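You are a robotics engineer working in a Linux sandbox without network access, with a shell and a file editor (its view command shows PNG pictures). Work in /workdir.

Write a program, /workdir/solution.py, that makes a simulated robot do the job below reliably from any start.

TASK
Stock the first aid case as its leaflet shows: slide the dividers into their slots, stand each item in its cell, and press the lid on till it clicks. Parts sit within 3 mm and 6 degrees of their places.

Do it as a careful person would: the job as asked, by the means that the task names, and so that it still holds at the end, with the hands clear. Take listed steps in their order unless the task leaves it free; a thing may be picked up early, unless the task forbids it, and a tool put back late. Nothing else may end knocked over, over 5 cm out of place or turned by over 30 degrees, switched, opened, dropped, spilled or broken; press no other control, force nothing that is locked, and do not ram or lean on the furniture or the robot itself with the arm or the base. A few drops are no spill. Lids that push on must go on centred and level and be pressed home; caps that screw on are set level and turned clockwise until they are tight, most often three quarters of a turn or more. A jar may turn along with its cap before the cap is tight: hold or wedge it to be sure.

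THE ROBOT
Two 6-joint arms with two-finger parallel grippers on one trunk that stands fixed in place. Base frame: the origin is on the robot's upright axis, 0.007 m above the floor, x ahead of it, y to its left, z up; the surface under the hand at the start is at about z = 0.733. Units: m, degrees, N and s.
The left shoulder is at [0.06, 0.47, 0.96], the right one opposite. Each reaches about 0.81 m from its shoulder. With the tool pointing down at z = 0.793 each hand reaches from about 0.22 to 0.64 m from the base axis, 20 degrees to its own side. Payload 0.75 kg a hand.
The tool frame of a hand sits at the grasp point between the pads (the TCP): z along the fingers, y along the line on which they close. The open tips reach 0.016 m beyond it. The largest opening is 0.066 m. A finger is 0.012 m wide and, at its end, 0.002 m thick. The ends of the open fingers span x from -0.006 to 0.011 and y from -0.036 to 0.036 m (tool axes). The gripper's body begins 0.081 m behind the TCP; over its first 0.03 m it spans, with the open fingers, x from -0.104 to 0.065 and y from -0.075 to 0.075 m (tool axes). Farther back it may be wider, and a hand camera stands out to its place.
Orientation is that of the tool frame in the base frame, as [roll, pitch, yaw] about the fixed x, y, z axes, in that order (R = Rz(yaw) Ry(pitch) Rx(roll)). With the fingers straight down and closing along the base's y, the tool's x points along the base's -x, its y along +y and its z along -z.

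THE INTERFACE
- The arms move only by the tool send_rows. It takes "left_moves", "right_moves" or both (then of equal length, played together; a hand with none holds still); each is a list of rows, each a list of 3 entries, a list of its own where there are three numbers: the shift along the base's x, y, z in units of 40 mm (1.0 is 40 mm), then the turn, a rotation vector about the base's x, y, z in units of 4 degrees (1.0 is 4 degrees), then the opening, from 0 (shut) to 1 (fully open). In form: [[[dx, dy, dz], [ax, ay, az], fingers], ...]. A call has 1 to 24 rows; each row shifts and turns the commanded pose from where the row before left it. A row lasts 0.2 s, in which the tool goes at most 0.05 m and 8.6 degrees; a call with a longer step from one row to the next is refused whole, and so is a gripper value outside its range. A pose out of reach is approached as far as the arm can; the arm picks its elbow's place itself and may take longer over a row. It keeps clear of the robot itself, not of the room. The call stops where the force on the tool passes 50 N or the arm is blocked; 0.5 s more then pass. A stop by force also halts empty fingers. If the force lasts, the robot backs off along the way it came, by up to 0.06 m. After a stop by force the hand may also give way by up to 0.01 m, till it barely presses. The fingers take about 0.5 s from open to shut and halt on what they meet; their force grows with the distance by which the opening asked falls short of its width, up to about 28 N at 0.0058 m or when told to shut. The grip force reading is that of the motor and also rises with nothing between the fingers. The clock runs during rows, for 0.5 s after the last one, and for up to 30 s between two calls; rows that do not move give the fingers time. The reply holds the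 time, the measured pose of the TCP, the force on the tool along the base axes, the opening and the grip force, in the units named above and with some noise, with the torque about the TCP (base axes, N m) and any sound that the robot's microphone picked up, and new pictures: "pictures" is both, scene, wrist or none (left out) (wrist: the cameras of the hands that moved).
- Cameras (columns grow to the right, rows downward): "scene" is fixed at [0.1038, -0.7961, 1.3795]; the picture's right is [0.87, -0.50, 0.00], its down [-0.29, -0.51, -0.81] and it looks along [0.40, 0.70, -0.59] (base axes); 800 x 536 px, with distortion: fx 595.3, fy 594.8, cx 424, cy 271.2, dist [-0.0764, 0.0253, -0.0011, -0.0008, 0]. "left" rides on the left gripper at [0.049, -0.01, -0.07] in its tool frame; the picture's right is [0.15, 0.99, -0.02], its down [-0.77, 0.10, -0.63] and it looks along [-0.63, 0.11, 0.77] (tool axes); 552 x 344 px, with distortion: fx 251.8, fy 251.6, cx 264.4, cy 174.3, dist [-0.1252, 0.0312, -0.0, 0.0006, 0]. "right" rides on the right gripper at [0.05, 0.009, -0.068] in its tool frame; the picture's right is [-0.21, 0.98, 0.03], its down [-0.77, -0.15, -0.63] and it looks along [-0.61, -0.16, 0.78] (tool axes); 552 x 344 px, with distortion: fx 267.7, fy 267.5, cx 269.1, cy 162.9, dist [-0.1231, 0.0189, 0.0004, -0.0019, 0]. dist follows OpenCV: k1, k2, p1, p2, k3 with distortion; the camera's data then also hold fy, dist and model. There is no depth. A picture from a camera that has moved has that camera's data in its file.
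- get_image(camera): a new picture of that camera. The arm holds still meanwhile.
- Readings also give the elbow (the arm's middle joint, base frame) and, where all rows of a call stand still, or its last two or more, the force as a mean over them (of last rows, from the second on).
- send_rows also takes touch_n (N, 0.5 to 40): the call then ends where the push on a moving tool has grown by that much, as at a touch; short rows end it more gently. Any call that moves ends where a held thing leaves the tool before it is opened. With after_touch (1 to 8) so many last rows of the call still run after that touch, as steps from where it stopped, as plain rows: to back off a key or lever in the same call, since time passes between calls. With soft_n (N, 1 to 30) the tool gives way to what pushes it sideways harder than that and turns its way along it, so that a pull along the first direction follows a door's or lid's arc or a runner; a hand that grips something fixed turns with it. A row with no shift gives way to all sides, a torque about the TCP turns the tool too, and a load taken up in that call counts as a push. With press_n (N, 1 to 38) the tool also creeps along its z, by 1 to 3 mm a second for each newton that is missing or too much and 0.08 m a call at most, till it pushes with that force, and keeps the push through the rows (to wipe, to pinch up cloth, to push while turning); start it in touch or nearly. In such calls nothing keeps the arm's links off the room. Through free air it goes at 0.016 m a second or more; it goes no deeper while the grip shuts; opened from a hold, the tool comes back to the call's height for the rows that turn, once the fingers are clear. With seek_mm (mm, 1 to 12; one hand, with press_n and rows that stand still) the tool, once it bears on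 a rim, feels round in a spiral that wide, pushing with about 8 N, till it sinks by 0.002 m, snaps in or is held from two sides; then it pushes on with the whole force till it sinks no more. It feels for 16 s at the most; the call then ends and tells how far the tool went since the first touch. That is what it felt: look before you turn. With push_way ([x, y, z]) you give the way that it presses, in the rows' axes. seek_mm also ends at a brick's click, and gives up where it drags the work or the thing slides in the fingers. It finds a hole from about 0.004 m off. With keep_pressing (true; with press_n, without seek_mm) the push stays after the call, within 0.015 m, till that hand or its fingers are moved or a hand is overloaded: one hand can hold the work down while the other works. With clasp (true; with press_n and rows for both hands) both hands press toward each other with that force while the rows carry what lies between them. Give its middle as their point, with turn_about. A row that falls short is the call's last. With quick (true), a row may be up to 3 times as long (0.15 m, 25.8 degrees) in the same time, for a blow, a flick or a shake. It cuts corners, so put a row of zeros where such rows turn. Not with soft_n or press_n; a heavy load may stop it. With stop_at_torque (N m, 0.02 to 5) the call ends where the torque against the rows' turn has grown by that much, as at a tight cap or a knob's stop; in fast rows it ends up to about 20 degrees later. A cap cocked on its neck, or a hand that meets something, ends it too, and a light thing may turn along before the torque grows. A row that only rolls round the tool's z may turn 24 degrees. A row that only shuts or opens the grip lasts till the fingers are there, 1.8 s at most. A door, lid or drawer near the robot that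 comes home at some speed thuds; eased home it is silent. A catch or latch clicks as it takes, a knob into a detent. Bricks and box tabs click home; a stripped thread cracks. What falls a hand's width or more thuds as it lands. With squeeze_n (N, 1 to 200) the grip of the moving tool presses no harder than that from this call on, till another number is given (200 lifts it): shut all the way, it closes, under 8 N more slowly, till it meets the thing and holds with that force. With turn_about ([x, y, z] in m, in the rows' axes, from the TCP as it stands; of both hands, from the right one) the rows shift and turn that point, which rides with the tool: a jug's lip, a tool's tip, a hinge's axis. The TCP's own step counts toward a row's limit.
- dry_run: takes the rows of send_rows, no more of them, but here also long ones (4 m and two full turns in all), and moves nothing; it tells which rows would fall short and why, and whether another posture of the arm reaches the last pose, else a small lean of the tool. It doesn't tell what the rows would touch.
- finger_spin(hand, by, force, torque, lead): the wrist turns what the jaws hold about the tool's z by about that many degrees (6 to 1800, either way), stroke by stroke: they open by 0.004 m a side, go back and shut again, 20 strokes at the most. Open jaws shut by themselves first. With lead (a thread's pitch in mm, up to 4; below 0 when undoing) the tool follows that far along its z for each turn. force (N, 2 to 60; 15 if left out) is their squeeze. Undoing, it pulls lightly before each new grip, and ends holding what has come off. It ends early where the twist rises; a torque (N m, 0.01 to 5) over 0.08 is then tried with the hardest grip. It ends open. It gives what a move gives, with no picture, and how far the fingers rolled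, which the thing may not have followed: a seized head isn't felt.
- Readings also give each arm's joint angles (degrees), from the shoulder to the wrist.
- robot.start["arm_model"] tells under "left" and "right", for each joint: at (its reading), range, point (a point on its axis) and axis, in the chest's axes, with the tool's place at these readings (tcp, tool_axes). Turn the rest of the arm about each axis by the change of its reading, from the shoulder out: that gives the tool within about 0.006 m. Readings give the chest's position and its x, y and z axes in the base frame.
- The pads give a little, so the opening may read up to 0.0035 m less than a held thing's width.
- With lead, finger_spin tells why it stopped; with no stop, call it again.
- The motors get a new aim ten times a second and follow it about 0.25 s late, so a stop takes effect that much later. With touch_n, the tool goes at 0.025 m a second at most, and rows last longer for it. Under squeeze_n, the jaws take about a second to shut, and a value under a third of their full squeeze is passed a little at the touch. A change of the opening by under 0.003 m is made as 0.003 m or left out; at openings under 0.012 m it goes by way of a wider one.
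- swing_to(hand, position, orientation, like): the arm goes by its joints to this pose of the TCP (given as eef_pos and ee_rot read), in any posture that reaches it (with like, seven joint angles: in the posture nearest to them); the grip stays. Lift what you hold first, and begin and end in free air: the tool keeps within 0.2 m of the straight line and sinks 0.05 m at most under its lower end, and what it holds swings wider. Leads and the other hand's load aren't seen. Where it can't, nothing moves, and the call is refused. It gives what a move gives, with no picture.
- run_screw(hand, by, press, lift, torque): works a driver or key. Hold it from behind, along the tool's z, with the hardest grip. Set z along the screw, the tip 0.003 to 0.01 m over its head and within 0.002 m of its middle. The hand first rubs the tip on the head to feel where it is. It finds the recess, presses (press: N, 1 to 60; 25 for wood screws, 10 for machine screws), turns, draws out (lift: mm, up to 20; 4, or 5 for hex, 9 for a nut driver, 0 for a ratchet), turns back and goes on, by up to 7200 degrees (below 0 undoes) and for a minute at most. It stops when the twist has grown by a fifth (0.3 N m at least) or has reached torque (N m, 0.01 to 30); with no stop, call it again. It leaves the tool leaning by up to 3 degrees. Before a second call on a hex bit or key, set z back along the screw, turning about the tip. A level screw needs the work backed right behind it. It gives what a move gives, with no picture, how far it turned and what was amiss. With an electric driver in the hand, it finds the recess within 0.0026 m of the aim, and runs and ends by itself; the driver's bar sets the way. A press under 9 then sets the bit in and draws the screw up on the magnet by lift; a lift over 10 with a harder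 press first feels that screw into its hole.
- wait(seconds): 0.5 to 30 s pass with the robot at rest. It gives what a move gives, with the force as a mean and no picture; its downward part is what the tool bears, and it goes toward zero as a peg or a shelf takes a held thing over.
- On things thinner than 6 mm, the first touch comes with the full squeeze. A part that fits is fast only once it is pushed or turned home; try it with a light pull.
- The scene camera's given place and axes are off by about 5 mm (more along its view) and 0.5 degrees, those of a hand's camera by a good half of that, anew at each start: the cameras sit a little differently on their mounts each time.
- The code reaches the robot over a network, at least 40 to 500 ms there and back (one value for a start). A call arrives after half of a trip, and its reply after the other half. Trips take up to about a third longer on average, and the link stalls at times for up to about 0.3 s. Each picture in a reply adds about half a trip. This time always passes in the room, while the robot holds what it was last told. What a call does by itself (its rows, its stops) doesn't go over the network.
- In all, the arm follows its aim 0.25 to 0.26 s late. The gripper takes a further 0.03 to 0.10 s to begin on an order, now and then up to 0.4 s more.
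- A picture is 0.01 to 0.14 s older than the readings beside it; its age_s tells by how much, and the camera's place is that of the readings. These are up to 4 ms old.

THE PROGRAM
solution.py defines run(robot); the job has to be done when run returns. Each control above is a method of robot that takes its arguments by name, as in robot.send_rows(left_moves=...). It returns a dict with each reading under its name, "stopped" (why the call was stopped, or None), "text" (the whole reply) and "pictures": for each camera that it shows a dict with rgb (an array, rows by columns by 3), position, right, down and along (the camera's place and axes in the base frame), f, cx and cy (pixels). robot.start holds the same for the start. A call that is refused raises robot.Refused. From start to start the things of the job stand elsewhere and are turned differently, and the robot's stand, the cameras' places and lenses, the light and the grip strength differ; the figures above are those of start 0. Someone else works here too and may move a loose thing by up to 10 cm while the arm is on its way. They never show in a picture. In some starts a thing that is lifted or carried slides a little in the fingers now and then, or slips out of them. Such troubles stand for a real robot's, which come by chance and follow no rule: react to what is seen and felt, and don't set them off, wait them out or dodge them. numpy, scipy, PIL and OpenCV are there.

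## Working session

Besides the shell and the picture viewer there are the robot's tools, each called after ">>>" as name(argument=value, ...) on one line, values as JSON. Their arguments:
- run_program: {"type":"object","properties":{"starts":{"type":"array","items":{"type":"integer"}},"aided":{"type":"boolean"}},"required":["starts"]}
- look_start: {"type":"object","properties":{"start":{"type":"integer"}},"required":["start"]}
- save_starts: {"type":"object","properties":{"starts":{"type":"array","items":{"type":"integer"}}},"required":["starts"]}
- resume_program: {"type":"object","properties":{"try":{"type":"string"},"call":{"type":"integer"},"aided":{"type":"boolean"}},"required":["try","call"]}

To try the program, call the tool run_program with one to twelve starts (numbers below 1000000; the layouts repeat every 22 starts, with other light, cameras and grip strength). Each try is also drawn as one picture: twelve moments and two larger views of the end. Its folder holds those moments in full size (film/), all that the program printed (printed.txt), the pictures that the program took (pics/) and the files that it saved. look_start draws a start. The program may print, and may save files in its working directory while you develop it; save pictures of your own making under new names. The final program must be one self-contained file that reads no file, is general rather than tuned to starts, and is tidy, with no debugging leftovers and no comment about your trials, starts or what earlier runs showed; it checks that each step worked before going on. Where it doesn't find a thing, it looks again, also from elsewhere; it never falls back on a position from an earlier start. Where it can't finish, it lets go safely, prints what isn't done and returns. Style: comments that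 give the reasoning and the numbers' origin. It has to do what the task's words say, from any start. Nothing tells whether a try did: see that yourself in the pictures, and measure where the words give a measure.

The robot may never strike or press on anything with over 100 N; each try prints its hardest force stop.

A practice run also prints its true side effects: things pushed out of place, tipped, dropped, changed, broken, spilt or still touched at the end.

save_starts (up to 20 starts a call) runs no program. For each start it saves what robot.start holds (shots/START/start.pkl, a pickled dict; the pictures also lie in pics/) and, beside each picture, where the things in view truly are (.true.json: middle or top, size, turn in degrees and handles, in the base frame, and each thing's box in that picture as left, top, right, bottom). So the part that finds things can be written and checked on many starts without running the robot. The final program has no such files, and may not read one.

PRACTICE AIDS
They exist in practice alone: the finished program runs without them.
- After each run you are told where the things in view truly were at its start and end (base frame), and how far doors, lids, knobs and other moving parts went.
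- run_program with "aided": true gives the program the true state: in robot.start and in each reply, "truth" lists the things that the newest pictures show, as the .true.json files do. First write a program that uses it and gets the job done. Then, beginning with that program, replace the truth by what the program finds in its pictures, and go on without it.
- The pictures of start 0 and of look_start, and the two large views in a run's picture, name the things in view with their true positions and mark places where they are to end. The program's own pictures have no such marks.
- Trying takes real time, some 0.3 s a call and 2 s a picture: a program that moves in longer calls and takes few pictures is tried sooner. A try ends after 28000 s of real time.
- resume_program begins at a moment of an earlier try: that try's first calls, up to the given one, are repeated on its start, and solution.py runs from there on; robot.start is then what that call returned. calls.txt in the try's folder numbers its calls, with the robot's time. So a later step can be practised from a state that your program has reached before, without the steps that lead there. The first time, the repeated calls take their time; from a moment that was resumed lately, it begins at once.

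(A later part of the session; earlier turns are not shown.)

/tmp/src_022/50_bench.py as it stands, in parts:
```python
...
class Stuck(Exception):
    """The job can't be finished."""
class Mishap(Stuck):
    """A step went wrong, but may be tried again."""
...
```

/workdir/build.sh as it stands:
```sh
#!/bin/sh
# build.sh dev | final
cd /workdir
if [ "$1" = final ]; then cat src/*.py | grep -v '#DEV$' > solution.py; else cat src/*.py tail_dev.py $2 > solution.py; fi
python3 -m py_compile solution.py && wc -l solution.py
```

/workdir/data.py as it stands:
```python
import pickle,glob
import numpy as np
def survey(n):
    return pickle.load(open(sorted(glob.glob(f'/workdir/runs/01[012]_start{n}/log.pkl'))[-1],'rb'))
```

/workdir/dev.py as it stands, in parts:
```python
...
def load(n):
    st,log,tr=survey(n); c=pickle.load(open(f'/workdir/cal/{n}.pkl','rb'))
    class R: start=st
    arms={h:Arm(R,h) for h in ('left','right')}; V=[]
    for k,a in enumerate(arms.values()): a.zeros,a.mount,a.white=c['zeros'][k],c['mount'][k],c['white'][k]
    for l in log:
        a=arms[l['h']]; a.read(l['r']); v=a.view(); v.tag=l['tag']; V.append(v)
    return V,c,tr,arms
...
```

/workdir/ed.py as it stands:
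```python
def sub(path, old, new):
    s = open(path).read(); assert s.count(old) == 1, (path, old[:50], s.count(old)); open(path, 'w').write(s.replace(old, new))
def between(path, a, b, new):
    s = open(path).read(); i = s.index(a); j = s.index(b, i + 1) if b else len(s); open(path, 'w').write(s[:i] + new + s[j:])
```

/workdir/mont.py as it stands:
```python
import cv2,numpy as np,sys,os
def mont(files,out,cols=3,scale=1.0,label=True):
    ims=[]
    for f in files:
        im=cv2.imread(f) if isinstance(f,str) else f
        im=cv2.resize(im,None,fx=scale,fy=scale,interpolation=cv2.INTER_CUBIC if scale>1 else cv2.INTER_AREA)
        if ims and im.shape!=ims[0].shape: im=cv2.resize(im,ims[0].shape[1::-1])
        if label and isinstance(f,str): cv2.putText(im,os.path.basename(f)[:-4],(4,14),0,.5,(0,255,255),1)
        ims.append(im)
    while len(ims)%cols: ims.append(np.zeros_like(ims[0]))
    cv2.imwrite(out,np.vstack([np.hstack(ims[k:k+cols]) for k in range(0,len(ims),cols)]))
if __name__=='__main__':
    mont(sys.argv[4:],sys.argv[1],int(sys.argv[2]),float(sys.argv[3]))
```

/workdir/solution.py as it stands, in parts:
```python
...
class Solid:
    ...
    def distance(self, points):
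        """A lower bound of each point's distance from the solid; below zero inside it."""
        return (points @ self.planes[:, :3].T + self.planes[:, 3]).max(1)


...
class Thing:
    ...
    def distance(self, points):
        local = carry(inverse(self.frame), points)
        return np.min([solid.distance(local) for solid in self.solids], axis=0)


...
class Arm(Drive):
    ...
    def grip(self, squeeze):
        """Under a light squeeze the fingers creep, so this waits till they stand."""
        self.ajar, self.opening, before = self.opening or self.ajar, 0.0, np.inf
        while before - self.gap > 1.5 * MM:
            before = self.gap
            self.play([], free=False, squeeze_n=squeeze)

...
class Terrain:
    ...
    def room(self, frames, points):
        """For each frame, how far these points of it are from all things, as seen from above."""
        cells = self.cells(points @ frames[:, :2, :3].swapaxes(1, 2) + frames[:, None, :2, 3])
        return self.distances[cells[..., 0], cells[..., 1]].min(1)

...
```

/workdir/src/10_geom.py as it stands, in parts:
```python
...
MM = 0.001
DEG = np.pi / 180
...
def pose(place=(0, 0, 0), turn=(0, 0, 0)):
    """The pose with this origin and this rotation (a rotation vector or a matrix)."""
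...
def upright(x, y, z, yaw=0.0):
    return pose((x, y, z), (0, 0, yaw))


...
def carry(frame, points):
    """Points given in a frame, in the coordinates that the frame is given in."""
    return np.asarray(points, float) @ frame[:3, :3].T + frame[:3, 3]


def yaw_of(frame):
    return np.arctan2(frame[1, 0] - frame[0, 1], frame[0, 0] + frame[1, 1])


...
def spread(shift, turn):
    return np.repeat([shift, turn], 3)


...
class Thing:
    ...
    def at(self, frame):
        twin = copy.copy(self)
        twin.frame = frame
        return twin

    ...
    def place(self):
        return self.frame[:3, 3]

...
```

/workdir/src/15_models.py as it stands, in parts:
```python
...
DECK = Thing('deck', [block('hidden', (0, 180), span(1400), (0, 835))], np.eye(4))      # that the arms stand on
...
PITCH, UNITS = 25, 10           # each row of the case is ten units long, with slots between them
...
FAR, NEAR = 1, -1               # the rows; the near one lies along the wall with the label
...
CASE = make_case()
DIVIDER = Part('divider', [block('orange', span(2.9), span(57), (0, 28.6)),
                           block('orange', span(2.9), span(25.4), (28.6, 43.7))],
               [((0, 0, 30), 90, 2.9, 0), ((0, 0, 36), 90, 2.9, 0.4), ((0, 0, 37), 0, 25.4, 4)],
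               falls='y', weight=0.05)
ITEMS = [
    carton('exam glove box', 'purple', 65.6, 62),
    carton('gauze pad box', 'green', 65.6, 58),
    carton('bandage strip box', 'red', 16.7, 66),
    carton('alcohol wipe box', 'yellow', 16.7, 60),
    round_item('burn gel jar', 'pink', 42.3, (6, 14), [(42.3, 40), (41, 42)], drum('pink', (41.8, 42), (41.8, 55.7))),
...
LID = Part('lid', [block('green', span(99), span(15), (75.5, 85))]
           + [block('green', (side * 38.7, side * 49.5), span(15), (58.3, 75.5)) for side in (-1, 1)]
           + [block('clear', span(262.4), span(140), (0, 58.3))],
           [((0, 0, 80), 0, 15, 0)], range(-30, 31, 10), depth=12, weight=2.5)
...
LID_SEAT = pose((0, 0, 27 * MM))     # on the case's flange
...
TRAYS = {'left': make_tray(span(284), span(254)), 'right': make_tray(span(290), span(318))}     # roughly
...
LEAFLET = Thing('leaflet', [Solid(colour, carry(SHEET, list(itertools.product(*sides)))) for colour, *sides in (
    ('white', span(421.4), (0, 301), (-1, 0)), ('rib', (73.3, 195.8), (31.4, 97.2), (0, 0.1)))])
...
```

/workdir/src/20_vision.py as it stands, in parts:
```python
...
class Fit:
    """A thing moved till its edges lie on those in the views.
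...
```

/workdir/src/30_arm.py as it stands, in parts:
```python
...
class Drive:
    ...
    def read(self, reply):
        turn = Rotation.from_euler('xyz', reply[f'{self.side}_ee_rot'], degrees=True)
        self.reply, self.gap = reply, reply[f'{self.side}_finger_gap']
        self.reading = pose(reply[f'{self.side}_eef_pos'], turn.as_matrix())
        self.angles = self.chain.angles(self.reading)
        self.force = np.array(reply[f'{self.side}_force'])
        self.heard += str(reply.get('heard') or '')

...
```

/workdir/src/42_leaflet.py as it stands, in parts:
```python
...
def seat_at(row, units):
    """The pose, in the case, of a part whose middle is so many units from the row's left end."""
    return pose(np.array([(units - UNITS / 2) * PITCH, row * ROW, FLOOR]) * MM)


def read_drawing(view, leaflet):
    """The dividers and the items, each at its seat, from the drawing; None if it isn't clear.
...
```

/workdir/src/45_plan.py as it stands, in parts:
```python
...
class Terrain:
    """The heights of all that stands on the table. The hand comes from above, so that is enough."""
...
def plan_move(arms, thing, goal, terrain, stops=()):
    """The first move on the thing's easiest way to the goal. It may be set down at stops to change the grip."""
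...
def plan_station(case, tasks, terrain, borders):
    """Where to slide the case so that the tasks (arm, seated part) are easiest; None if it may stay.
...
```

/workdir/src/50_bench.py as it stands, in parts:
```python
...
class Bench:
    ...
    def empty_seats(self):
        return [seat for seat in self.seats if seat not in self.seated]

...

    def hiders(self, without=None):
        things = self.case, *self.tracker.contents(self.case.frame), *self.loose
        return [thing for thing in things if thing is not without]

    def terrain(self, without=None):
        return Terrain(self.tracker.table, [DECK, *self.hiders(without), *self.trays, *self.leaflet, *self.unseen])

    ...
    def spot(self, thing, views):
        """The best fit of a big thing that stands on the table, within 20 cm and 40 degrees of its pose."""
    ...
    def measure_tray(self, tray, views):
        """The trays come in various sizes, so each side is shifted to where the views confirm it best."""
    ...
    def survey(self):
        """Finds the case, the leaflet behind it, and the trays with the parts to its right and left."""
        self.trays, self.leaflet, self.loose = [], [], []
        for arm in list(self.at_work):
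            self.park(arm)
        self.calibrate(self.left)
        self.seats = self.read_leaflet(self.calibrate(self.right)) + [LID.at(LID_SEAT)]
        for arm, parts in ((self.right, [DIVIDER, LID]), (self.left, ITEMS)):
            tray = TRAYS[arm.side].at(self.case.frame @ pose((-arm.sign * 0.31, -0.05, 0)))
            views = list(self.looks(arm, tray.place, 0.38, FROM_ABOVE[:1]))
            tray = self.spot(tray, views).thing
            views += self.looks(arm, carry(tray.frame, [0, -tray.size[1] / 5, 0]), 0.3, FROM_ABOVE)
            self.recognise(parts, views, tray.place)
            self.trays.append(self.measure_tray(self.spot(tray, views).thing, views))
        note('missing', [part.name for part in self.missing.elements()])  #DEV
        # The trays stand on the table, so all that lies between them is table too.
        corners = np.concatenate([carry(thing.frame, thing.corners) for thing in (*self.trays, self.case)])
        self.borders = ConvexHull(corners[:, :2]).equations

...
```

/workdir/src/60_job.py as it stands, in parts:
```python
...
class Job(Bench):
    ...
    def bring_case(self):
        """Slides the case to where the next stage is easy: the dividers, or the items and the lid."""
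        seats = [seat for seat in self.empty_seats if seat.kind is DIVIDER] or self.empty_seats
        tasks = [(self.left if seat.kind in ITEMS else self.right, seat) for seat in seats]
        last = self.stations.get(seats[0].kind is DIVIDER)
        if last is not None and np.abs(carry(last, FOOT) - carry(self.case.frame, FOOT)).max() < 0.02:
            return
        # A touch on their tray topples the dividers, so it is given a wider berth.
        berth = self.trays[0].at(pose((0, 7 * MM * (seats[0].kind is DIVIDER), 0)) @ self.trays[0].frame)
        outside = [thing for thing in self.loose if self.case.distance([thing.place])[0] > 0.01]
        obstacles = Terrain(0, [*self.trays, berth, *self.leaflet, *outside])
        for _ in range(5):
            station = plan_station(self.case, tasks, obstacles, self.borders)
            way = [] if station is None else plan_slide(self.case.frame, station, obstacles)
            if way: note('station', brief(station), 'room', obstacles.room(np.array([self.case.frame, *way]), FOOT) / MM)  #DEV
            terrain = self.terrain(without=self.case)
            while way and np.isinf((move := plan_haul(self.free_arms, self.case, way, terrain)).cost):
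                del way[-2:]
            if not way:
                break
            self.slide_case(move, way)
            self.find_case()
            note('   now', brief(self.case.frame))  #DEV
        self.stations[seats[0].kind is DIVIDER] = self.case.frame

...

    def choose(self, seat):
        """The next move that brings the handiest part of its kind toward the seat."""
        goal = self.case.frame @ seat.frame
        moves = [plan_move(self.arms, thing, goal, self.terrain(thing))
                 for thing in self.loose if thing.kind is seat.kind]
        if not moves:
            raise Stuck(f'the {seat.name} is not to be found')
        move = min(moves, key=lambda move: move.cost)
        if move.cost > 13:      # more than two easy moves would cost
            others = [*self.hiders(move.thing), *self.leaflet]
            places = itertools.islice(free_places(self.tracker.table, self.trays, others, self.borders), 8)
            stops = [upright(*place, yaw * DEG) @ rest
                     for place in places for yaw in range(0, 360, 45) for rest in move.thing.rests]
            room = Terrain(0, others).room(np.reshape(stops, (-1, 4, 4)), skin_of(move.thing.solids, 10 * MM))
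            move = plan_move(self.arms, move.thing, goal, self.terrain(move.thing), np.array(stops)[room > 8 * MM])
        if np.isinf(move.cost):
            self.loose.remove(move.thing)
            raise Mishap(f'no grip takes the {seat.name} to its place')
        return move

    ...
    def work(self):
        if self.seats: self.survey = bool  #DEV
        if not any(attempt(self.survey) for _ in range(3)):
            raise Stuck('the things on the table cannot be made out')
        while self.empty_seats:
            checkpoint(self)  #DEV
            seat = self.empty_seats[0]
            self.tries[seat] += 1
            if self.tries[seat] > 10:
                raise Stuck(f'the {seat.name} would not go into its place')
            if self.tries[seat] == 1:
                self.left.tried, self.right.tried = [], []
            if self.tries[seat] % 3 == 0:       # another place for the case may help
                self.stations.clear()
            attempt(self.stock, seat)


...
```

```bash
cd /workdir && cat > t.py <<'E'
from ed import *
sub('src/50_bench.py','''            self.trays.append(self.measure_tray(self.spot(tray, views).thing, views))
''','''            middle = np.mean([thing.place for thing in self.loose if thing.kind in parts] or [tray.place], 0)
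            tray = self.spot(tray.at(pose(middle - tray.place) @ tray.frame), views).thing
            if np.linalg.norm(tray.place - middle) > 0.12:
                raise Mishap(f'no tray shows under the parts on the {arm.side}')
            self.trays.append(self.measure_tray(tray, views))
''')
E
python3 t.py; cat src/42_leaflet.py; cat src/40_case.py; grep -E " take " runs/034_start89/log.txt | tail -9 | tr -s ' ' | cut -c1-150
```

```text
# ----------------------------------------------------------------------------
# The leaflet
# ----------------------------------------------------------------------------

def seat_at(row, units):
    """The pose, in the case, of a part whose middle is so many units from the row's left end."""
    return pose(np.array([(units - UNITS / 2) * PITCH, row * ROW, FLOOR]) * MM)


def read_drawing(view, leaflet):
    """The dividers and the items, each at its seat, from the drawing; None if it isn't clear.

    The items fill both rows from end to end, so the order is sought whose colours fit best.
    """
    def shade(xs, ys):
        points = np.stack(np.meshgrid(xs, ys, 0.0), -1)[:, :, 0] * PANEL_SCALE
        rgb, shown = view.rectified(carry(leaflet.frame @ PANEL, points))
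        return rgb.mean((0, 1)), shown.mean()

    light, visible = shade(np.linspace(-0.12, 0.12, 60), np.linspace(-0.06, 0.06, 30))
    lengths = {item.name: int(np.ceil(item.size[0] / MM / PITCH)) for item in ITEMS}

    @functools.lru_cache(maxsize=None)
    def cell(item, filled):
        row, first = (FAR, NEAR)[filled // UNITS], filled % UNITS
        last = first + lengths[item.name]
        seat, steps = seat_at(row, (first + last) / 2), np.linspace(-0.31, 0.31, 9)
        ink = shade(seat[0, 3] + steps * item.size[0], seat[1, 3] + steps * item.size[1])[0] / light
        misfit = np.sum((ink - INKS[item.colour]) ** 2) if last <= UNITS else np.inf
        return misfit, (item.at(seat),) + (DIVIDER.at(seat_at(row, last)),) * (last < UNITS)

    @functools.lru_cache(maxsize=None)
    def best(items, filled):
        orders = [(cell(item, filled), best(items - {item}, filled + lengths[item.name])) for item in items]
        return min(((one[0] + rest[0], one[1] + rest[1]) for one, rest in orders),
                   key=lambda order: order[0], default=(0, ()))

    misfit, seats = best(frozenset(ITEMS), 0)
    note('leaflet misfit %.3f' % misfit, visible)  #DEV
    return sorted(seats, key=lambda seat: seat.kind is not DIVIDER) if misfit < 0.3 and visible > 0.97 else None


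# ----------------------------------------------------------------------------
# The case, which also serves as the target that both arms are calibrated on
# ----------------------------------------------------------------------------

JOLTED = np.diag([5 * MM, 5 * MM, 4 * MM, 0.8 * DEG, 0.8 * DEG, 2 * DEG])


class CaseTracker:
    """Where the case is, and the zeros of the twelve joints that make all views of it agree.

    The case stands level, so it also gives the true vertical and the table's height.
    """

    def __init__(self, arms):
        self.arms = arms
        self.seated = {}        # for each seat that is filled, the part as it sits in the case
        zeros = np.tile([1, 1, 1.2, 2.2, 2.2, 2.2], 2) * DEG
        self.estimate = Estimate(np.r_[np.zeros(12), 0.5, 0.08, 0.74, -90 * DEG], np.r_[zeros, 1, 1, 8 * MM, 1])
        self.publish()

    @property
    def table(self):
        return self.estimate.mean[14]

    def publish(self):
        self.case = CASE.at(upright(*self.estimate.mean[12:]))
        for arm, zeros in zip(self.arms, self.estimate.mean[:12].reshape(2, 6)):
            arm.zeros = zeros.copy()

    def doubt(self, shift, turn, frame=None):
        """The case may have been moved by so much, from where it was or from this pose."""
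        if frame is not None:
            self.estimate.mean[[12, 13, 15]] = *frame[:2, 3], yaw_of(frame)
        self.estimate.loosen(slice(12, 16), [shift, shift, 0, turn])
        self.publish()

    def contents(self, frame):
        return [part.at(frame @ part.frame) for part in self.seated.values()]

    def fit(self, view, frame, others, reaches=(3, 2)):
        return Fit(CASE.at(frame), [view], [*others, *self.contents(frame)], ANYHOW, reaches)

    def match(self, view, frame, others, margin=0.005):
        """The best fit near this pose. The ribs repeat, so one unit to either side is tried too."""
        frame = best_fit(CASE.at(frame), [view], [*others, *self.contents(frame)], JOLTED).thing.frame
        fit = self.fit(view, frame, others)
        while True:
            beside = [self.fit(view, fit.thing.frame @ pose((side * PITCH * MM, 0, 0)), others) for side in (-1, 1)]
            best = max(beside, key=lambda fit: fit.quality)
            if best.quality < fit.quality + margin:
                return fit
            fit = best

    def search(self, view, half_width, others):
        """The best fits so far around; an arm not yet calibrated sees the case higher or lower."""
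        scan, yaws = Scan([view], self.case.place, half_width), yaw_of(self.case.frame) + np.arange(-60, 61, 3) * DEG
        guesses = [guess.frame for height in self.table + np.array([-14, 0, 14]) * MM
                   for guess in scan.candidates(CASE.at(pose((0, 0, height))), yaws, 3)]
        fits = sorted((self.fit(view, guess, others, (6, 4, 2)) for guess in guesses),
                      key=lambda fit: fit.quality * fit.count ** 0.5)
        return [self.match(view, fit.thing.frame, others) for fit in fits[-2:] if fit.count > 80]

    def absorb(self, view, fit):
        """Takes in a sighting, unless it has the case off the table or tilted."""
        tool, jacobian = view.arm.chain.forward(view.angles + view.arm.zeros)
        lever = np.eye(6)
        lever[:3, 3:] = np.cross(np.eye(3), fit.thing.place - tool[:3, 3]).T
        terms = np.zeros((6, 16))
        first = 6 * self.arms.index(view.arm)
        terms[:, first:first + 6] = -lever @ jacobian
        terms[[0, 1, 2, 5], [12, 13, 14, 15]] = 1
        noise = fit.covariance + lever @ np.diag(spread(0.5 * MM, 0.15 * DEG) ** 2) @ lever.T
        miss = step_to(self.case.frame, fit.thing.frame)
        note('   surprise %.1f' % self.estimate.surprise(terms, miss, noise))  #DEV
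        if self.estimate.surprise(terms, miss, noise) > 6:      # it has been moved
            self.doubt(0.05, 20 * DEG)
        if self.estimate.surprise(terms, miss, noise) > 14:
            return False
        self.estimate.update(terms, miss, noise)
        self.publish()
        view.refresh()
        return True
227 take exam glove box left (547.9 527.5 744.1 y-12.1 t0.0) cost 0.5 tip [ 0. 0. 37.] axis [ 0. 0. -100.]
247 take iodine bottle left (479.9 375.7 743.5 y-46.5 t0.0) cost 0.6 tip [ 0. 0. 37.] axis [ 8.7 0. -99.6]
264 take cotton ball jar left (393.0 406.5 744.2 y2.8 t0.0) cost 0.8 tip [ 0. 0. 37.] axis [ 8.7 0. -99.6]
281 take cold spray can left (400.0 502.7 743.4 y32.4 t0.0) cost 1.6 tip [ 0. 0. 37.] axis [ 25.9 0. -96.6]
298 take alcohol wipe box left (500.0 307.2 743.9 y-88.1 t0.0) cost 2.4 tip [ 0. 0. 37.] axis [-42.3 0. -90.6]
319 take eye wash bottle left (411.5 307.7 743.5 y-29.1 t0.0) cost 0.6 tip [ 0. 0. 37.] axis [ 8.7 0. -99.6]
336 take burn gel jar left (461.6 513.1 743.8 y-56.1 t0.0) cost 1.0 tip [ 0. 0. 37.] axis [ 8.7 0. -99.6]
353 take bandage strip box left (587.3 335.1 742.6 y-70.0 t0.0) cost 1.8 tip [ 0. 0. 54.] axis [-17.4 12. -97.7]
371 take gauze pad box left (576.7 404.3 743.5 y10.8 t0.0) cost 2.4 tip [ 0. 0. 46.] axis [ 34.2 -11.5 -93.3]
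```

```bash
cd /workdir && cat > t.py <<'E'
from ed import *
sub('src/42_leaflet.py','''    return sorted(seats, key=lambda seat: seat.kind is not DIVIDER) if misfit < 0.3 and visible > 0.97 else None
''','''    if misfit > 0.3 or visible < 0.97:
        return None
    # The fingers sink into the soft roll, so they wouldn't pass its neighbour: it is the first item to go in.
    return sorted(seats, key=lambda seat: (seat.kind is not DIVIDER, not seat.soft))
''')
E
python3 t.py; cat > t_plan2.py <<'E'
from dev import *
import dev; dev.note=lambda *a:0
L=pickle.load(open('cal/leaflets.pkl','rb')); P={p.name:p for p in ITEMS+[LID]}; P['case divider']=DIVIDER
for n in map(int,sys.argv[1:]):
    V,c,tr,arms=load(n); z=c['case'][2,3]; T=pickle.load(open(f'cal/trays{n}.pkl','rb')); trays=[TRAYS[h].at(upright(*T[h][:2,3],z,yaw_of(T[h]))) for h in T]
    loose=[P[t[0]].at(t[1]) for t in pickle.load(open(f'cal/things{n}.pkl','rb')) if t[3]>.5]
    for v in V:
        if v.tag=='leaflet':
            r=read_drawing(v,Fit(LEAFLET.at(L[n]),[v],(),np.diag(spread(3*MM,.5*DEG)),(3,2)).thing)
            if r: seats=r
    case=CASE.at(c['case']); fix=trays+[LEAFLET.at(L[n])]; t0=time.time(); seated=[]; s='%d:'%n
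    borders=ConvexHull(np.concatenate([carry(t.frame,t.corners) for t in (*trays,case)])[:,:2]).equations
    for tasks in ([(arms['right'],s) for s in seats[:8]],[(arms['left'],s) for s in seats[8:]]+[(arms['right'],LID.at(LID_SEAT))]):
        ob=Terrain(0,fix+loose+[t.at(pose((0,.007,0))@t.frame) for t in trays if t.place[1]<case.place[1] and len(tasks)==8]); S=plan_station(case,tasks,ob,borders); S=case.frame if S is None else S
        case=CASE.at(S); s+=' (%.0f %.0f y%.0f)'%(*S[:2,3]/MM,yaw_of(S)/DEG)
        for _,seat in tasks:
            ms=[plan_move(list(arms.values()),t,S@seat.frame,Terrain(z,[DECK,case,*fix,*[o for o in loose if o is not t],*[p.at(S@p.frame) for p in seated]])) for t in loose if t.kind is seat.kind][:3]
            seated.append(seat)
            if not ms: s+=' -'; continue
            m=min(ms,key=lambda m:m.cost); loose.remove(m.thing); s+=' %.0f'%(m.cost-3)+(m.arm.side[0] if m.arm is not _ else '')
    print(s,flush=True)
E
(timeout 570 python3 t_plan2.py 1 2 3 4 5 6 7 8 9 10 11 2>&1 | tail -12) & (timeout 570 python3 t_plan2.py 12 13 14 15 16 17 18 19 20 21 22 2>&1 | tail -12); wait
```

```text
Traceback (most recent call last):
  File "/workdir/t_plan2.py", line 5, in <module>
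    V,c,tr,arms=load(n); z=c['case'][2,3]; T=pickle.load(open(f'cal/trays{n}.pkl','rb')); trays=[TRAYS[h].at(upright(*T[h][:2,3],z,yaw_of(T[h]))) for h in T]
                                                         ~~~~^^^^^^^^^^^^^^^^^^^^^^^^^^
FileNotFoundError: [Errno 2] No such file or directory: 'cal/trays1.pkl'
Traceback (most recent call last):
  File "/workdir/t_plan2.py", line 13, in <module>
    for tasks in ([(arms['right'],s) for s in seats[:8]],[(arms['left'],s) for s in seats[8:]]+[(arms['right'],LID.at(LID_SEAT))]):
                                              ^^^^^
NameError: name 'seats' is not defined. Did you mean: 'seated'?
```

```bash
cd /workdir && python3 - <<'E'
s=open('t_plan2.py').read()
a=s.index("    for v in V:\n"); b=s.index("    case=CASE.at(c['case'])")
s=s[:a]+s[b:]
s=s.replace("for n in map","""seats=[]
for row,names in ((FAR,'purple brown grey teal yellow'),(NEAR,'blue pink red green beige')):
    k=0
    for nm in names.split():
        it=[i for i in ITEMS if i.colour==nm][0]; l=int(np.ceil(it.size[0]/MM/PITCH)); seats.append(it.at(seat_at(row,k+l/2))); k+=l
        if k<10: seats.append(DIVIDER.at(seat_at(row,k)))
seats.sort(key=lambda seat:(seat.kind is not DIVIDER, not seat.soft))
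for n in map""")
open('t_plan2.py','w').write(s)
E
(timeout 570 python3 t_plan2.py 4 5 6 7 8 9 10 11 12 2>&1 | tail -12) & (timeout 570 python3 t_plan2.py 13 14 15 16 17 18 19 20 21 22 2>&1 | tail -12); wait
```

```text
4: (437 33 y-39) 2 2 2 2 1 1 - - (413 33 y3) 2 1 1 1 1 2 1 1 1 2 -
5: (490 -33 y-32) 1 1 2 2 0 1 1 1 (418 39 y58) 1 2 1 1 1 3 - 2 2 2 2
6: (384 94 y-32) 3 1l 2 3 1 1 1 - (360 34 y-2) 2 1 0 1 1 1 - 1 1 1 -
7: (382 86 y-30) 2 2 2 2 1 1 1 - (370 38 y12) 1 1 0 1 1 1 - 1 1 1 2
8: (438 -28 y-21) 1 1 1 2 0 0 1 1 (390 44 y69) 0 2 1 0 0 2 - 1 1 1 2
9: (459 -81 y-38) 1 1 1 1 0 0 1 0 (411 3 y-8) inf 1 1 1 2 3 1 1 - 2 2
10: (389 -16 y-35) 1 1 1 1 0 0 - - (377 32 y37) 1 1 1 1 1 1 1 1 1 1 2
11: (404 -23 y-9) 1 1 1 2 0 0 1 - (356 37 y81) 1 1 1 0 1 1 2 1 1 1 -
12: (429 110 y-34) 4 4 4 4 2 1 2 2 (441 50 y2) 2 1 1 1 1 2 - 1 1 2 -
13: (350 166 y-26) 1l 5 5 5l 2 2 2 - (386 106 y10) 2 1 1 0 0 1 - 1 1 1 10
14: (451 45 y-30) 2 2 3 3 1 1 2 1 (415 21 y-12) - 1 0 inf 1 3 - 1 1 2 3
15: (380 96 y-36) 3 3 3 2 1 1 1 1 (380 36 y12) 2 1 1 1 1 1 - 1 1 1 4
16: (413 80 y-32) 3 3 2 3 1 1 1 1 (401 44 y16) 2 1 1 0 1 1 - 1 1 1 5
17: (454 -25 y-30) 1 1 1 2 0 0 1 1 (418 23 y-12) 3 1 1 1 1 2 - 1 2 2 3
18: (371 41 y-69) 2 1 1 1 1 1 1 0 (371 41 y-69) 2 1 1 1 1 2 0 0 0 1 4
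19: (450 -3 y-43) 1 1 1 1 1 0 1 1 (450 -3 y-43) 4 1 1 2 3 - - 1 1 2 3
20: (421 34 y-38) 2 2 2 2 1 1 2 1 (397 46 y52) 1 1 1 0 0 1 2 1 1 1 2
21: (367 161 y-29) 2l 1l 4 5 2 2 2 2 (379 101 y13) 1 1 1 0 1 1 - 1 1 1 8
22: (381 9 y-38) 1 1 1 1 0 0 1 0 (381 9 y-38) 3 0 1 1 2 3 - 1 1 1 -
```

```bash
cd /workdir && sed -e "s/            m=min(ms,key=lambda m:m.cost); loose.remove(m.thing)/            m=min(ms,key=lambda m:m.cost)\n            if np.isinf(m.cost): t=m.thing; TT=Terrain(z,[DECK,case,*fix,*[o for o in loose if o is not t],*[p.at(S@p.frame) for p in seated[:-1]]]); print(t.name,t.place,[grip_costs(arms['left'],t,F,TT).min() for F in (t.frame,S@seat.frame)],[(o.name,(o.place-t.place)*1000) for o in loose if 0<np.linalg.norm(o.place-t.place)<.08])\n            loose.remove(m.thing)/" t_plan2.py > t.py; python3 t.py 9 14 2>&1 | tail
```

```text
elastic bandage [0.4  0.17 0.75] [np.float64(inf), np.float64(2.110817979512635)] [('iodine bottle', array([-1.28, -2.77,  3.76]))]
9: (459 -81 y-38) 1 1 1 1 0 0 1 0 (411 3 y-8) inf 1 1 1 2 3 1 1 - 2 2
cotton ball jar [0.53 0.36 0.74] [np.float64(inf), np.float64(0.532244022655326)] [('burn gel jar', array([ 0.07,  0.04, -0.11])), ('bandage strip box', array([ -4.06, -53.81,   0.35]))]
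14: (451 45 y-30) 2 2 3 3 1 1 2 1 (415 21 y-12) - 1 0 inf 1 3 - 1 1 2 3
```

```bash
cd /workdir && cat > t.py <<'E'
from ed import *
sub('src/60_job.py','''    def choose(self, seat):
        """The next move that brings the handiest part of its kind toward the seat."""
        goal = self.case.frame @ seat.frame
        moves = [plan_move(self.arms, thing, goal, self.terrain(thing))
                 for thing in self.loose if thing.kind is seat.kind]
        if not moves:
            raise Stuck(f'the {seat.name} is not to be found')
        move = min(moves, key=lambda move: move.cost)
        if move.cost > 13:      # more than two easy moves would cost
''','''    def direct_move(self, seat):
        """The move that brings the handiest part of its kind to the seat; None if there is no such part."""
        return min((plan_move(self.arms, thing, self.case.frame @ seat.frame, self.terrain(thing))
                    for thing in self.loose if thing.kind is seat.kind), key=lambda move: move.cost, default=None)

    def next_seat(self):
        """The first empty one; but an item that is hemmed in on the table waits till others have made room."""
        def blocked(seat):
            move = self.direct_move(seat)
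            return move and np.isinf(move.cost) and self.is_outside(move.thing)

        seats = list(itertools.takewhile(lambda seat: seat.kind in ITEMS, self.empty_seats))
        if not seats or len(self.free_arms) < 2:
            return self.empty_seats[0]
        return next(itertools.filterfalse(blocked, seats), min(seats, key=lambda seat: self.tries[seat]))

    def choose(self, seat):
        """The next move toward the seat, by way of a stop on the table if the part needs a new grip."""
        goal, move = self.case.frame @ seat.frame, self.direct_move(seat)
        if move is None:
            raise Stuck(f'the {seat.name} is not to be found')
        if move.cost > 13:      # more than two easy moves would cost
''')
sub('src/60_job.py','''        outside = [thing for thing in self.loose if self.case.distance([thing.place])[0] > 0.01]
        obstacles = Terrain(0, [*self.trays, berth, *self.leaflet, *outside])''','''        obstacles = Terrain(0, [*self.trays, berth, *self.leaflet, *filter(self.is_outside, self.loose)])''')
sub('src/60_job.py','''            seat = self.empty_seats[0]
            self.tries''','''            seat = self.next_seat()
            self.tries''')
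sub('src/50_bench.py','''    def hiders(self, without=None):''','''    def is_outside(self, thing):
        return self.case.distance([thing.place])[0] > 0.01

    def hiders(self, without=None):''')
E
python3 t.py; ./build.sh final; python3 -m pyflakes solution.py 2>&1 | head; awk 'length>120' solution.py | wc -l
```

```text
1997 solution.py
python3.13: No module named pyflakes
2
```

>>> run_program(starts=[104,111])

```text
start 104: the program ran to its end; ended at 1168 s after 433 calls; force stops 0; side effects: none; picture: runs/035_start104/film.png
truly, at the start (base frame, m): first aid case middle [0.459, 0.116, 0.752], turned -80.0 degrees; case divider middle [0.368, -0.126, 0.759], turned 91.0 degrees; case divider middle [0.388, -0.234, 0.759], turned 109.0 degrees; case divider middle [0.399, -0.276, 0.759], turned 102.0 degrees; case divider middle [0.399, -0.323, 0.759], turned 108.0 degrees; case divider middle [0.437, -0.111, 0.759], turned 101.0 degrees; case divider middle [0.457, -0.22, 0.759], turned 91.0 degrees; case divider middle [0.459, -0.287, 0.759], turned 98.0 degrees; case divider middle [0.47, -0.34, 0.759], turned 101.0 degrees; eye wash bottle middle [0.361, 0.332, 0.771], turned 136.0 degrees; burn gel jar middle [0.256, 0.437, 0.765], turned -120.0 degrees; bandage strip box middle [0.445, 0.333, 0.77], turned -18.0 degrees; gauze pad box middle [0.406, 0.466, 0.766], turned 99.0 degrees; elastic bandage middle [0.345, 0.422, 0.764]; exam glove box middle [0.423, 0.393, 0.768], turned -168.0 degrees; iodine bottle middle [0.298, 0.363, 0.772], turned 55.0 degrees
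truly, at the end (base frame, m): first aid case middle [0.401, 0.05, 0.752], turned 19.0 degrees; case divider middle [0.342, 0.067, 0.761], turned -161.0 degrees; case divider middle [0.389, 0.008, 0.761], turned -161.0 degrees; case divider middle [0.413, 0.017, 0.761], turned -161.0 degrees; case divider middle [0.484, 0.041, 0.761], turned -161.0 degrees; case divider middle [0.39, 0.083, 0.761], turned -161.0 degrees; case divider middle [0.438, 0.099, 0.761], turned -161.0 degrees; case divider middle [0.485, 0.115, 0.761], turned -161.0 degrees; case divider middle [0.342, -0.008, 0.761], turned -161.0 degrees; eye wash bottle middle [0.318, -0.016, 0.773], turned 154.0 degrees; burn gel jar middle [0.365, 0.001, 0.767], turned 95.0 degrees; bandage strip box middle [0.4, 0.012, 0.772], turned 18.0 degrees; gauze pad box middle [0.448, 0.028, 0.768], turned 19.0 degrees; elastic bandage middle [0.508, 0.05, 0.766]; exam glove box middle [0.307, 0.054, 0.77], turned -161.0 degrees; iodine bottle middle [0.367, 0.075, 0.774], turned 89.0 degrees
The case is stocked and its lid has clicked home.

start 111: the program ran to its end; ended at 784 s after 255 calls; force stops 0; side effects: none; picture: runs/035_start111/film.png
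truly, at the start (base frame, m): first aid case middle [0.57, 0.122, 0.762], turned -92.0 degrees; case divider middle [0.451, -0.14, 0.77], turned 96.0 degrees; case divider middle [0.449, -0.166, 0.77], turned 86.0 degrees; case divider middle [0.461, -0.231, 0.77], turned 91.0 degrees; case divider middle [0.454, -0.275, 0.77], turned 107.0 degrees; case divider middle [0.497, -0.115, 0.77], turned 76.0 degrees; case divider middle [0.525, -0.19, 0.77], turned 96.0 degrees; case divider middle [0.517, -0.25, 0.77], turned 99.0 degrees; case divider middle [0.509, -0.313, 0.77], turned 77.0 degrees; eye wash bottle middle [0.414, 0.307, 0.782], turned 93.0 degrees; burn gel jar middle [0.464, 0.512, 0.776], turned 8.0 degrees; bandage strip box middle [0.59, 0.335, 0.781], turned 110.0 degrees; gauze pad box middle [0.579, 0.403, 0.777], turned -169.0 degrees; elastic bandage middle [0.48, 0.444, 0.775]; exam glove box middle [0.551, 0.527, 0.779], turned 168.0 degrees; iodine bottle middle [0.483, 0.375, 0.783], turned 132.0 degrees
truly, at the end (base frame, m): first aid case middle [0.466, 0.112, 0.762], turned -67.0 degrees; case divider middle [0.451, -0.131, 0.754], turned 92.0 degrees; case divider middle [0.448, -0.147, 0.754], turned 92.0 degrees; case divider middle [0.478, 0.172, 0.772], turned 113.0 degrees; case divider middle [0.424, 0.121, 0.772], turned 113.0 degrees; case divider middle [0.498, 0.126, 0.772], turned 113.0 degrees; case divider middle [0.538, 0.034, 0.772], turned 113.0 degrees; case divider middle [0.404, 0.167, 0.772], turned 113.0 degrees; case divider middle [0.518, 0.08, 0.772], turned 113.0 degrees; eye wash bottle middle [0.414, 0.307, 0.782], turned 93.0 degrees; burn gel jar middle [0.464, 0.512, 0.776], turned 8.0 degrees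; bandage strip box middle [0.59, 0.335, 0.781], turned 110.0 degrees; gauze pad box middle [0.579, 0.403, 0.777], turned -169.0 degrees; elastic bandage middle [0.48, 0.444, 0.775]; exam glove box middle [0.551, 0.527, 0.779], turned 168.0 degrees; iodine bottle middle [0.483, 0.375, 0.783], turned 132.0 degrees
Trying again, as the divider is not where it was.
Trying again, as no grip takes the divider to its place.
Trying again, as no grip takes the divider to its place.
Trying again, as no grip takes the divider to its place.
Trying again, as the divider is not where it was.
Trying again, as no grip takes the divider to its place.
Trying again, as no grip takes the divider to its place.
Trying again, as the divider is not where it was.
Trying again, as no grip takes the divider to its place.
Trying again, as the divider is not where it was.
Not done, as the divider would not go into its place. Still to be put in place: divider, divider, elastic bandage, exam glove box, iodine bottle, cotton ball jar, cold spray can, alcohol wipe box, eye wash bottle, burn gel jar, bandage strip box, gauze pad box, lid.
```

View /workdir/runs/035_start111/film.png

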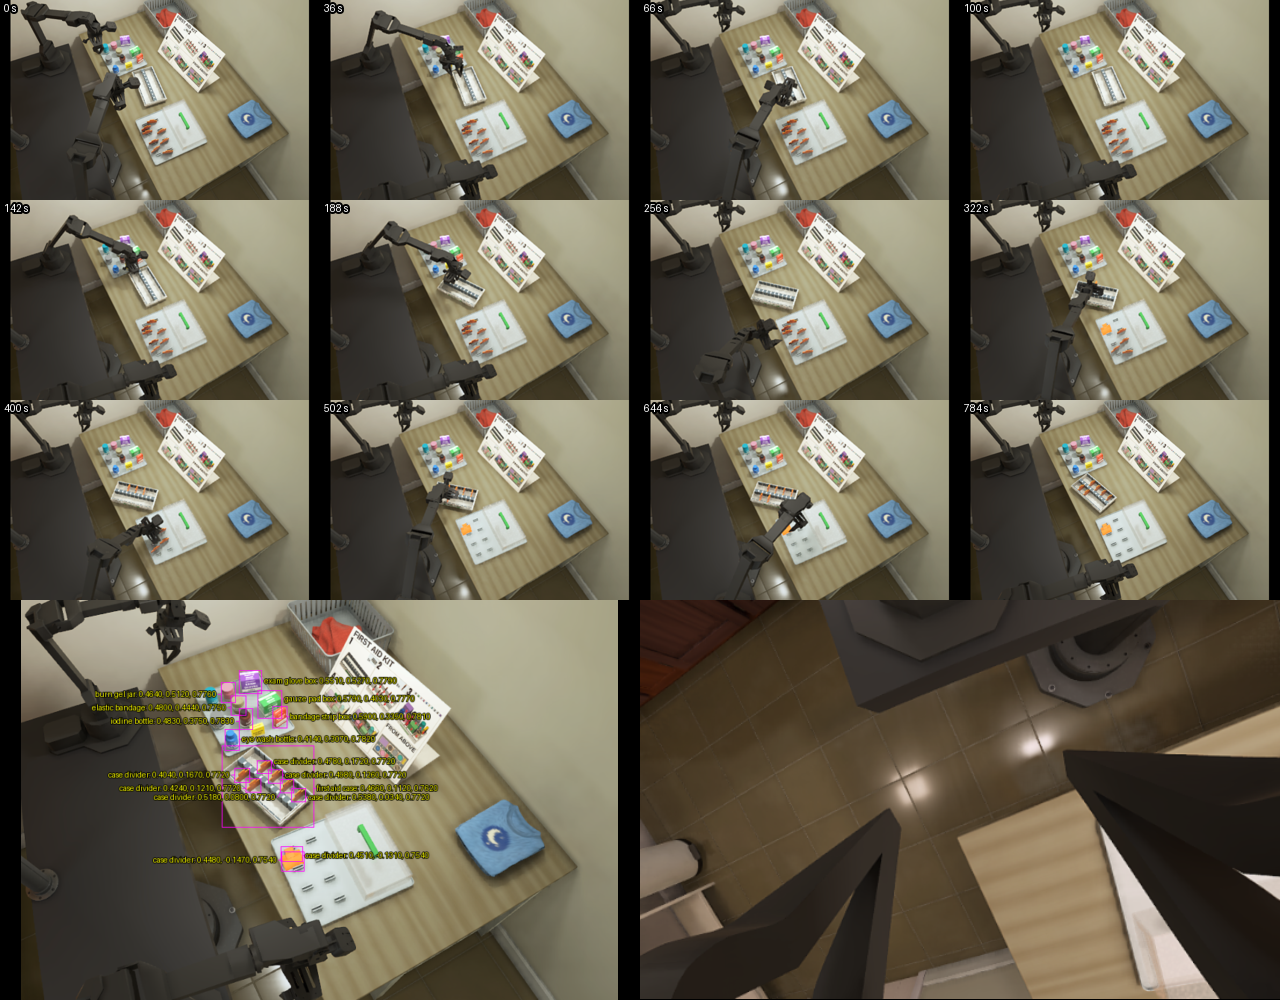

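```bash
cd /workdir; ls runs/035_start111; ls runs/035_start111/pics | wc -l; ls runs/035_start111/pics | grep png | tr '\n' ' ' | cut -c1-1500; head -5 runs/035_start111/calls.txt | cut -c1-200
```

```text
calls.txt
film
film.png
pics
printed.txt
solution.py
228
000_left.png 000_right.png 000_scene.png 004_left.png 005_left.png 007_left.png 008_left.png 010_left.png 011_left.png 014_right.png 016_right.png 017_right.png 019_right.png 020_right.png 022_right.png 024_right.png 025_right.png 027_right.png 028_right.png 030_right.png 031_right.png 033_right.png 036_left.png 037_left.png 039_left.png 040_left.png 042_left.png 048_left.png 050_left.png 051_left.png 056_left.png 057_left.png 063_left.png 064_left.png 069_left.png 070_left.png 076_left.png 077_left.png 082_left.png 083_left.png 088_left.png 089_left.png 095_left.png 096_left.png 097_left.png 102_left.png 106_right.png 108_right.png 117_right.png 118_right.png 126_right.png 127_right.png 130_right.png 138_right.png 140_right.png 148_right.png 150_right.png 152_right.png 161_right.png 162_right.png 171_right.png 172_right.png 174_right.png 183_right.png 184_right.png 192_right.png 193_right.png 195_right.png 203_right.png 204_right.png 211_right.png 212_right.png 215_right.png 222_right.png 223_right.png 231_right.png 232_right.png 235_right.png 236_right.png 237_right.png 238_right.png 240_right.png 241_right.png 242_right.png 243_right.png 244_right.png 246_right.png 247_right.png 248_right.png 251_right.png 255_right.png 256_right.png 257_right.png 258_right.png 260_right.png 261_right.png 262_right.png 263_right.png 264_right.png 267_right.png 271_right.png 272_right.png 273_right.png 277_left.png 282_left.png 283_left.png 284_left.png 285_left.png 286_left.png 290_left.pn
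1 2.8 s send_rows
2 6.6 s send_rows
3 10.6 s send_rows
4 20.8 s send_rows
5 23.6 s send_rows
```

```bash
cd /workdir && P=runs/035_start111/pics; python3 mont.py v/a.png 3 0.9 $P/031_right.png $P/106_right.png $P/108_right.png $P/127_right.png $P/130_right.png $P/150_right.png $P/152_right.png $P/236_right.png $P/241_right.png 2>&1 | tail -3; cat replay.py
```

```text
"""replay.py FOLDER [code]: reruns a try's own solution.py (plus extra code) on its recorded replies, in /tmp/replay"""
import sys, os, pickle, cv2
folder = '/workdir/runs/' + sys.argv[1]; extra = open(sys.argv[2]).read() if sys.argv[2:] else ''
start, replies = pickle.load(open(folder + '/replies.pkl', 'rb')); it = iter(replies)
class Replay:
    Refused = RuntimeError
    def send_rows(self, **k):
        r = dict(next(it)[2]); r['pictures'] = {n: {**p, 'rgb': cv2.imdecode(p['rgb'], 1)} for n, p in r['pictures'].items()}; return r
Replay.start = start
os.makedirs('/tmp/replay', exist_ok=True); os.chdir('/tmp/replay')
g = {'__name__': 'sol'}; exec(compile(open(folder + '/solution.py').read() + extra, 'sol', 'exec'), g); g['STOP_AT'] = -1
g['run'](Replay())
```

View /workdir/v/a.png

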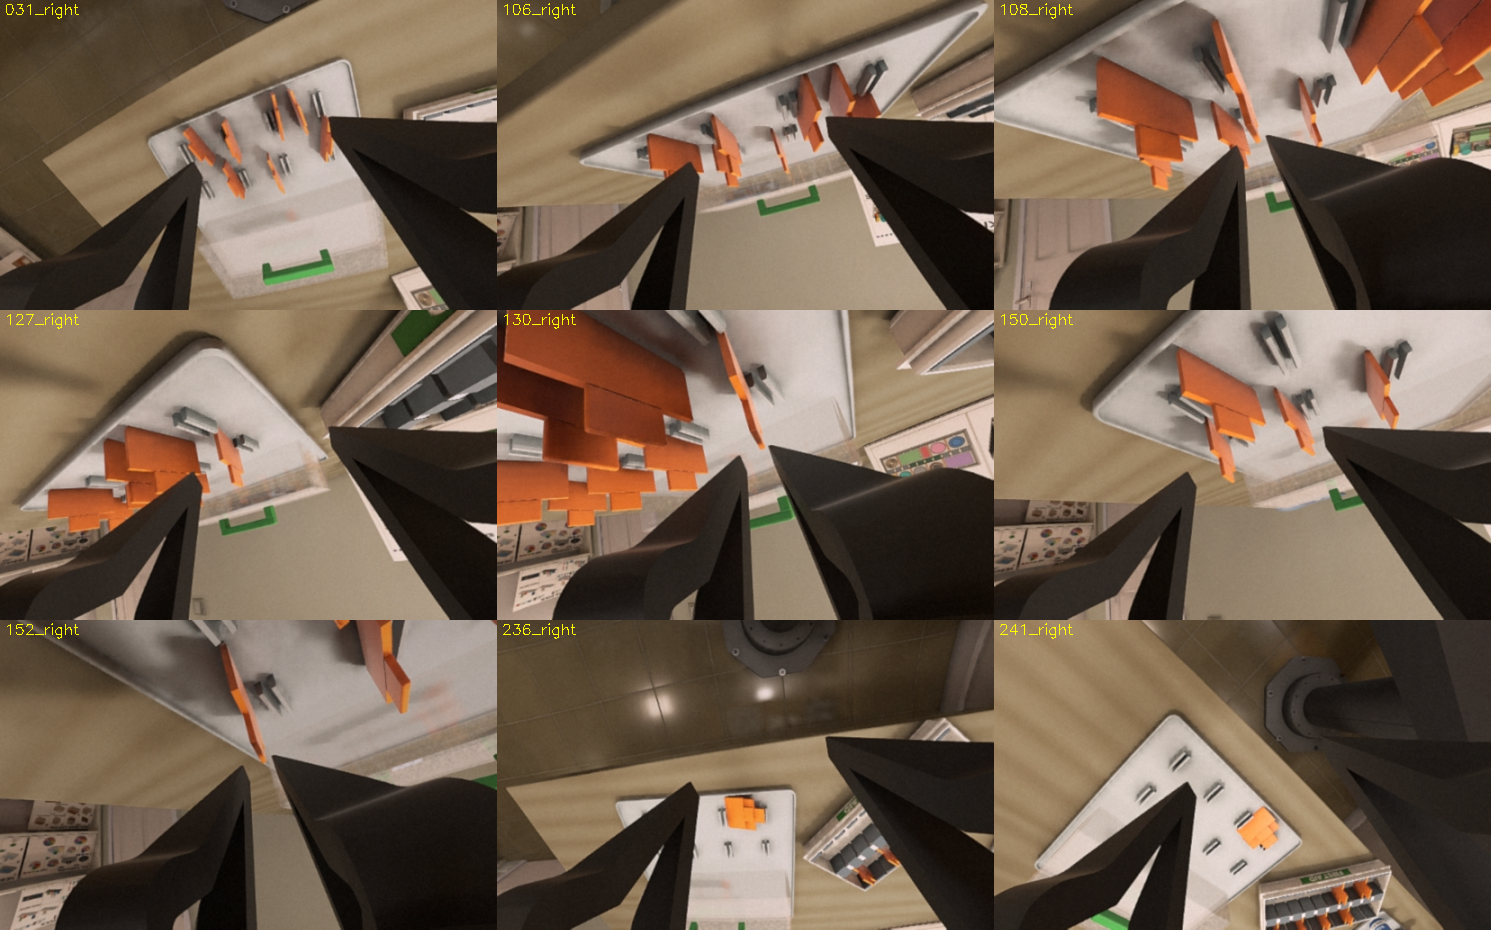

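```bash
cd /workdir && P=runs/035_start111/pics; ls runs/035_start111/film; sed -n 88,125p runs/035_start111/calls.txt | awk '{printf "%s:%s ",$1,$2}'; for n in 106 108 117 118 126 127 130 138 140 148 150; do python3 -c "
import json;d=json.load(open('$P/${n}_right.json'));print($n,{k:d[k] for k in d if k in('position','along','t')})"; done; python3 mont.py v/a.png 3 0.9 $P/138_right.png $P/140_right.png $P/148_right.png 2>&1 | tail -3
```

```text
00_0s.png
01_36s.png
02_66s.png
03_100s.png
04_142s.png
05_188s.png
06_256s.png
07_322s.png
08_400s.png
09_502s.png
10_644s.png
11_784s.png
88:268.1 89:271.3 90:272.9 91:277.7 92:280.6 93:282.0 94:283.6 95:287.0 96:288.6 97:290.8 98:292.8 99:295.8 100:300.6 101:302.4 102:303.9 103:305.9 104:307.5 105:309.4 106:310.2 107:311.5 108:315.3 109:316.9 110:321.6 111:324.5 112:325.8 113:327.6 114:329.2 115:332.6 116:334.2 117:336.0 118:338.0 119:341.1 120:346.2 121:348.1 122:349.4 123:351.5 124:353.1 125:354.5 106 {'position': [0.2991, -0.1961, 0.8249], 'along': [0.9473, -0.1909, -0.2571]}
108 {'position': [0.3667, -0.2262, 0.8268], 'along': [0.9485, -0.1849, -0.2573]}
117 {'position': [0.3762, 0.0722, 0.8477], 'along': [0.7496, 0.6513, -0.1184]}
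118 {'position': [0.3795, 0.0715, 0.8348], 'along': [0.742, 0.6574, -0.132]}
126 {'position': [0.3747, 0.0236, 0.9178], 'along': [0.3688, 0.5332, -0.7614]}
127 {'position': [0.3506, -0.0395, 0.8239], 'along': [0.8675, -0.4259, -0.2571]}
130 {'position': [0.4096, -0.0885, 0.8266], 'along': [0.8671, -0.4254, -0.2594]}
138 {'position': [0.4184, 0.0407, 0.8525], 'along': [0.7426, 0.6615, -0.1048]}
140 {'position': [0.4191, 0.0413, 0.8379], 'along': [0.7389, 0.6637, -0.1165]}
148 {'position': [0.4045, -0.0027, 0.9205], 'along': [0.4076, 0.5113, -0.7566]}
150 {'position': [0.366, -0.2403, 0.8423], 'along': [0.8553, -0.3985, -0.3311]}
```

```bash
cd /workdir
cat > probe.py <<'E'
import cv2
def run(robot):
    r = robot.get_image(camera='right')
    cv2.imwrite('w.png', r['pictures']['right']['rgb'][..., ::-1])
    r = robot.get_image(camera='scene')
    cv2.imwrite('s.png', r['pictures']['scene']['rgb'][..., ::-1])
    s = robot.start
    print(s['t'], s['right_eef_pos'], s['right_ee_rot'], s['right_finger_gap'], s['right_force'])
E
cp probe.py solution.py
```

```text
(no output)
```

>>> resume_program(try="035_start111", call=107)

```text
start 111: the program ran to its end; ended at 312 s after 2 calls; force stops 0; side effects: aid divider is still touched; picture: runs/036_start111/film.png
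truly, at the start (base frame, m): first aid case middle [0.57, 0.122, 0.762], turned -92.0 degrees; case divider middle [0.451, -0.14, 0.77], turned 96.0 degrees; case divider middle [0.449, -0.166, 0.77], turned 86.0 degrees; case divider middle [0.461, -0.231, 0.77], turned 91.0 degrees; case divider middle [0.454, -0.275, 0.77], turned 107.0 degrees; case divider middle [0.497, -0.115, 0.77], turned 76.0 degrees; case divider middle [0.525, -0.19, 0.77], turned 96.0 degrees; case divider middle [0.517, -0.25, 0.77], turned 99.0 degrees; case divider middle [0.509, -0.313, 0.77], turned 77.0 degrees; eye wash bottle middle [0.414, 0.307, 0.782], turned 93.0 degrees; burn gel jar middle [0.464, 0.512, 0.776], turned 8.0 degrees; bandage strip box middle [0.59, 0.335, 0.781], turned 110.0 degrees; gauze pad box middle [0.579, 0.403, 0.777], turned -169.0 degrees; elastic bandage middle [0.48, 0.444, 0.775]; exam glove box middle [0.551, 0.527, 0.779], turned 168.0 degrees; iodine bottle middle [0.483, 0.375, 0.783], turned 132.0 degrees
truly, at the end (base frame, m): first aid case middle [0.466, 0.09, 0.762], turned -36.0 degrees; case divider middle [0.451, -0.13, 0.754], turned 92.0 degrees; case divider middle [0.448, -0.147, 0.754], turned 92.0 degrees; case divider middle [0.447, 0.149, 0.772], turned 143.0 degrees; case divider middle [0.454, -0.274, 0.77], turned 107.0 degrees; case divider middle [0.498, -0.115, 0.77], turned 76.0 degrees; case divider middle [0.526, -0.189, 0.77], turned 96.0 degrees; case divider middle [0.517, -0.249, 0.77], turned 99.0 degrees; case divider middle [0.509, -0.312, 0.77], turned 77.0 degrees; eye wash bottle middle [0.414, 0.307, 0.782], turned 93.0 degrees; burn gel jar middle [0.464, 0.512, 0.776], turned 8.0 degrees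; bandage strip box middle [0.59, 0.335, 0.781], turned 110.0 degrees; gauze pad box middle [0.579, 0.403, 0.777], turned -169.0 degrees; elastic bandage middle [0.48, 0.444, 0.775]; exam glove box middle [0.551, 0.527, 0.779], turned 168.0 degrees; iodine bottle middle [0.483, 0.375, 0.783], turned 132.0 degrees
311.5 [0.4896, -0.1158, 0.7897] [-179.9, 44.6, 165.8] 0.0021 [-5.0, -7.5, 4.2]
```

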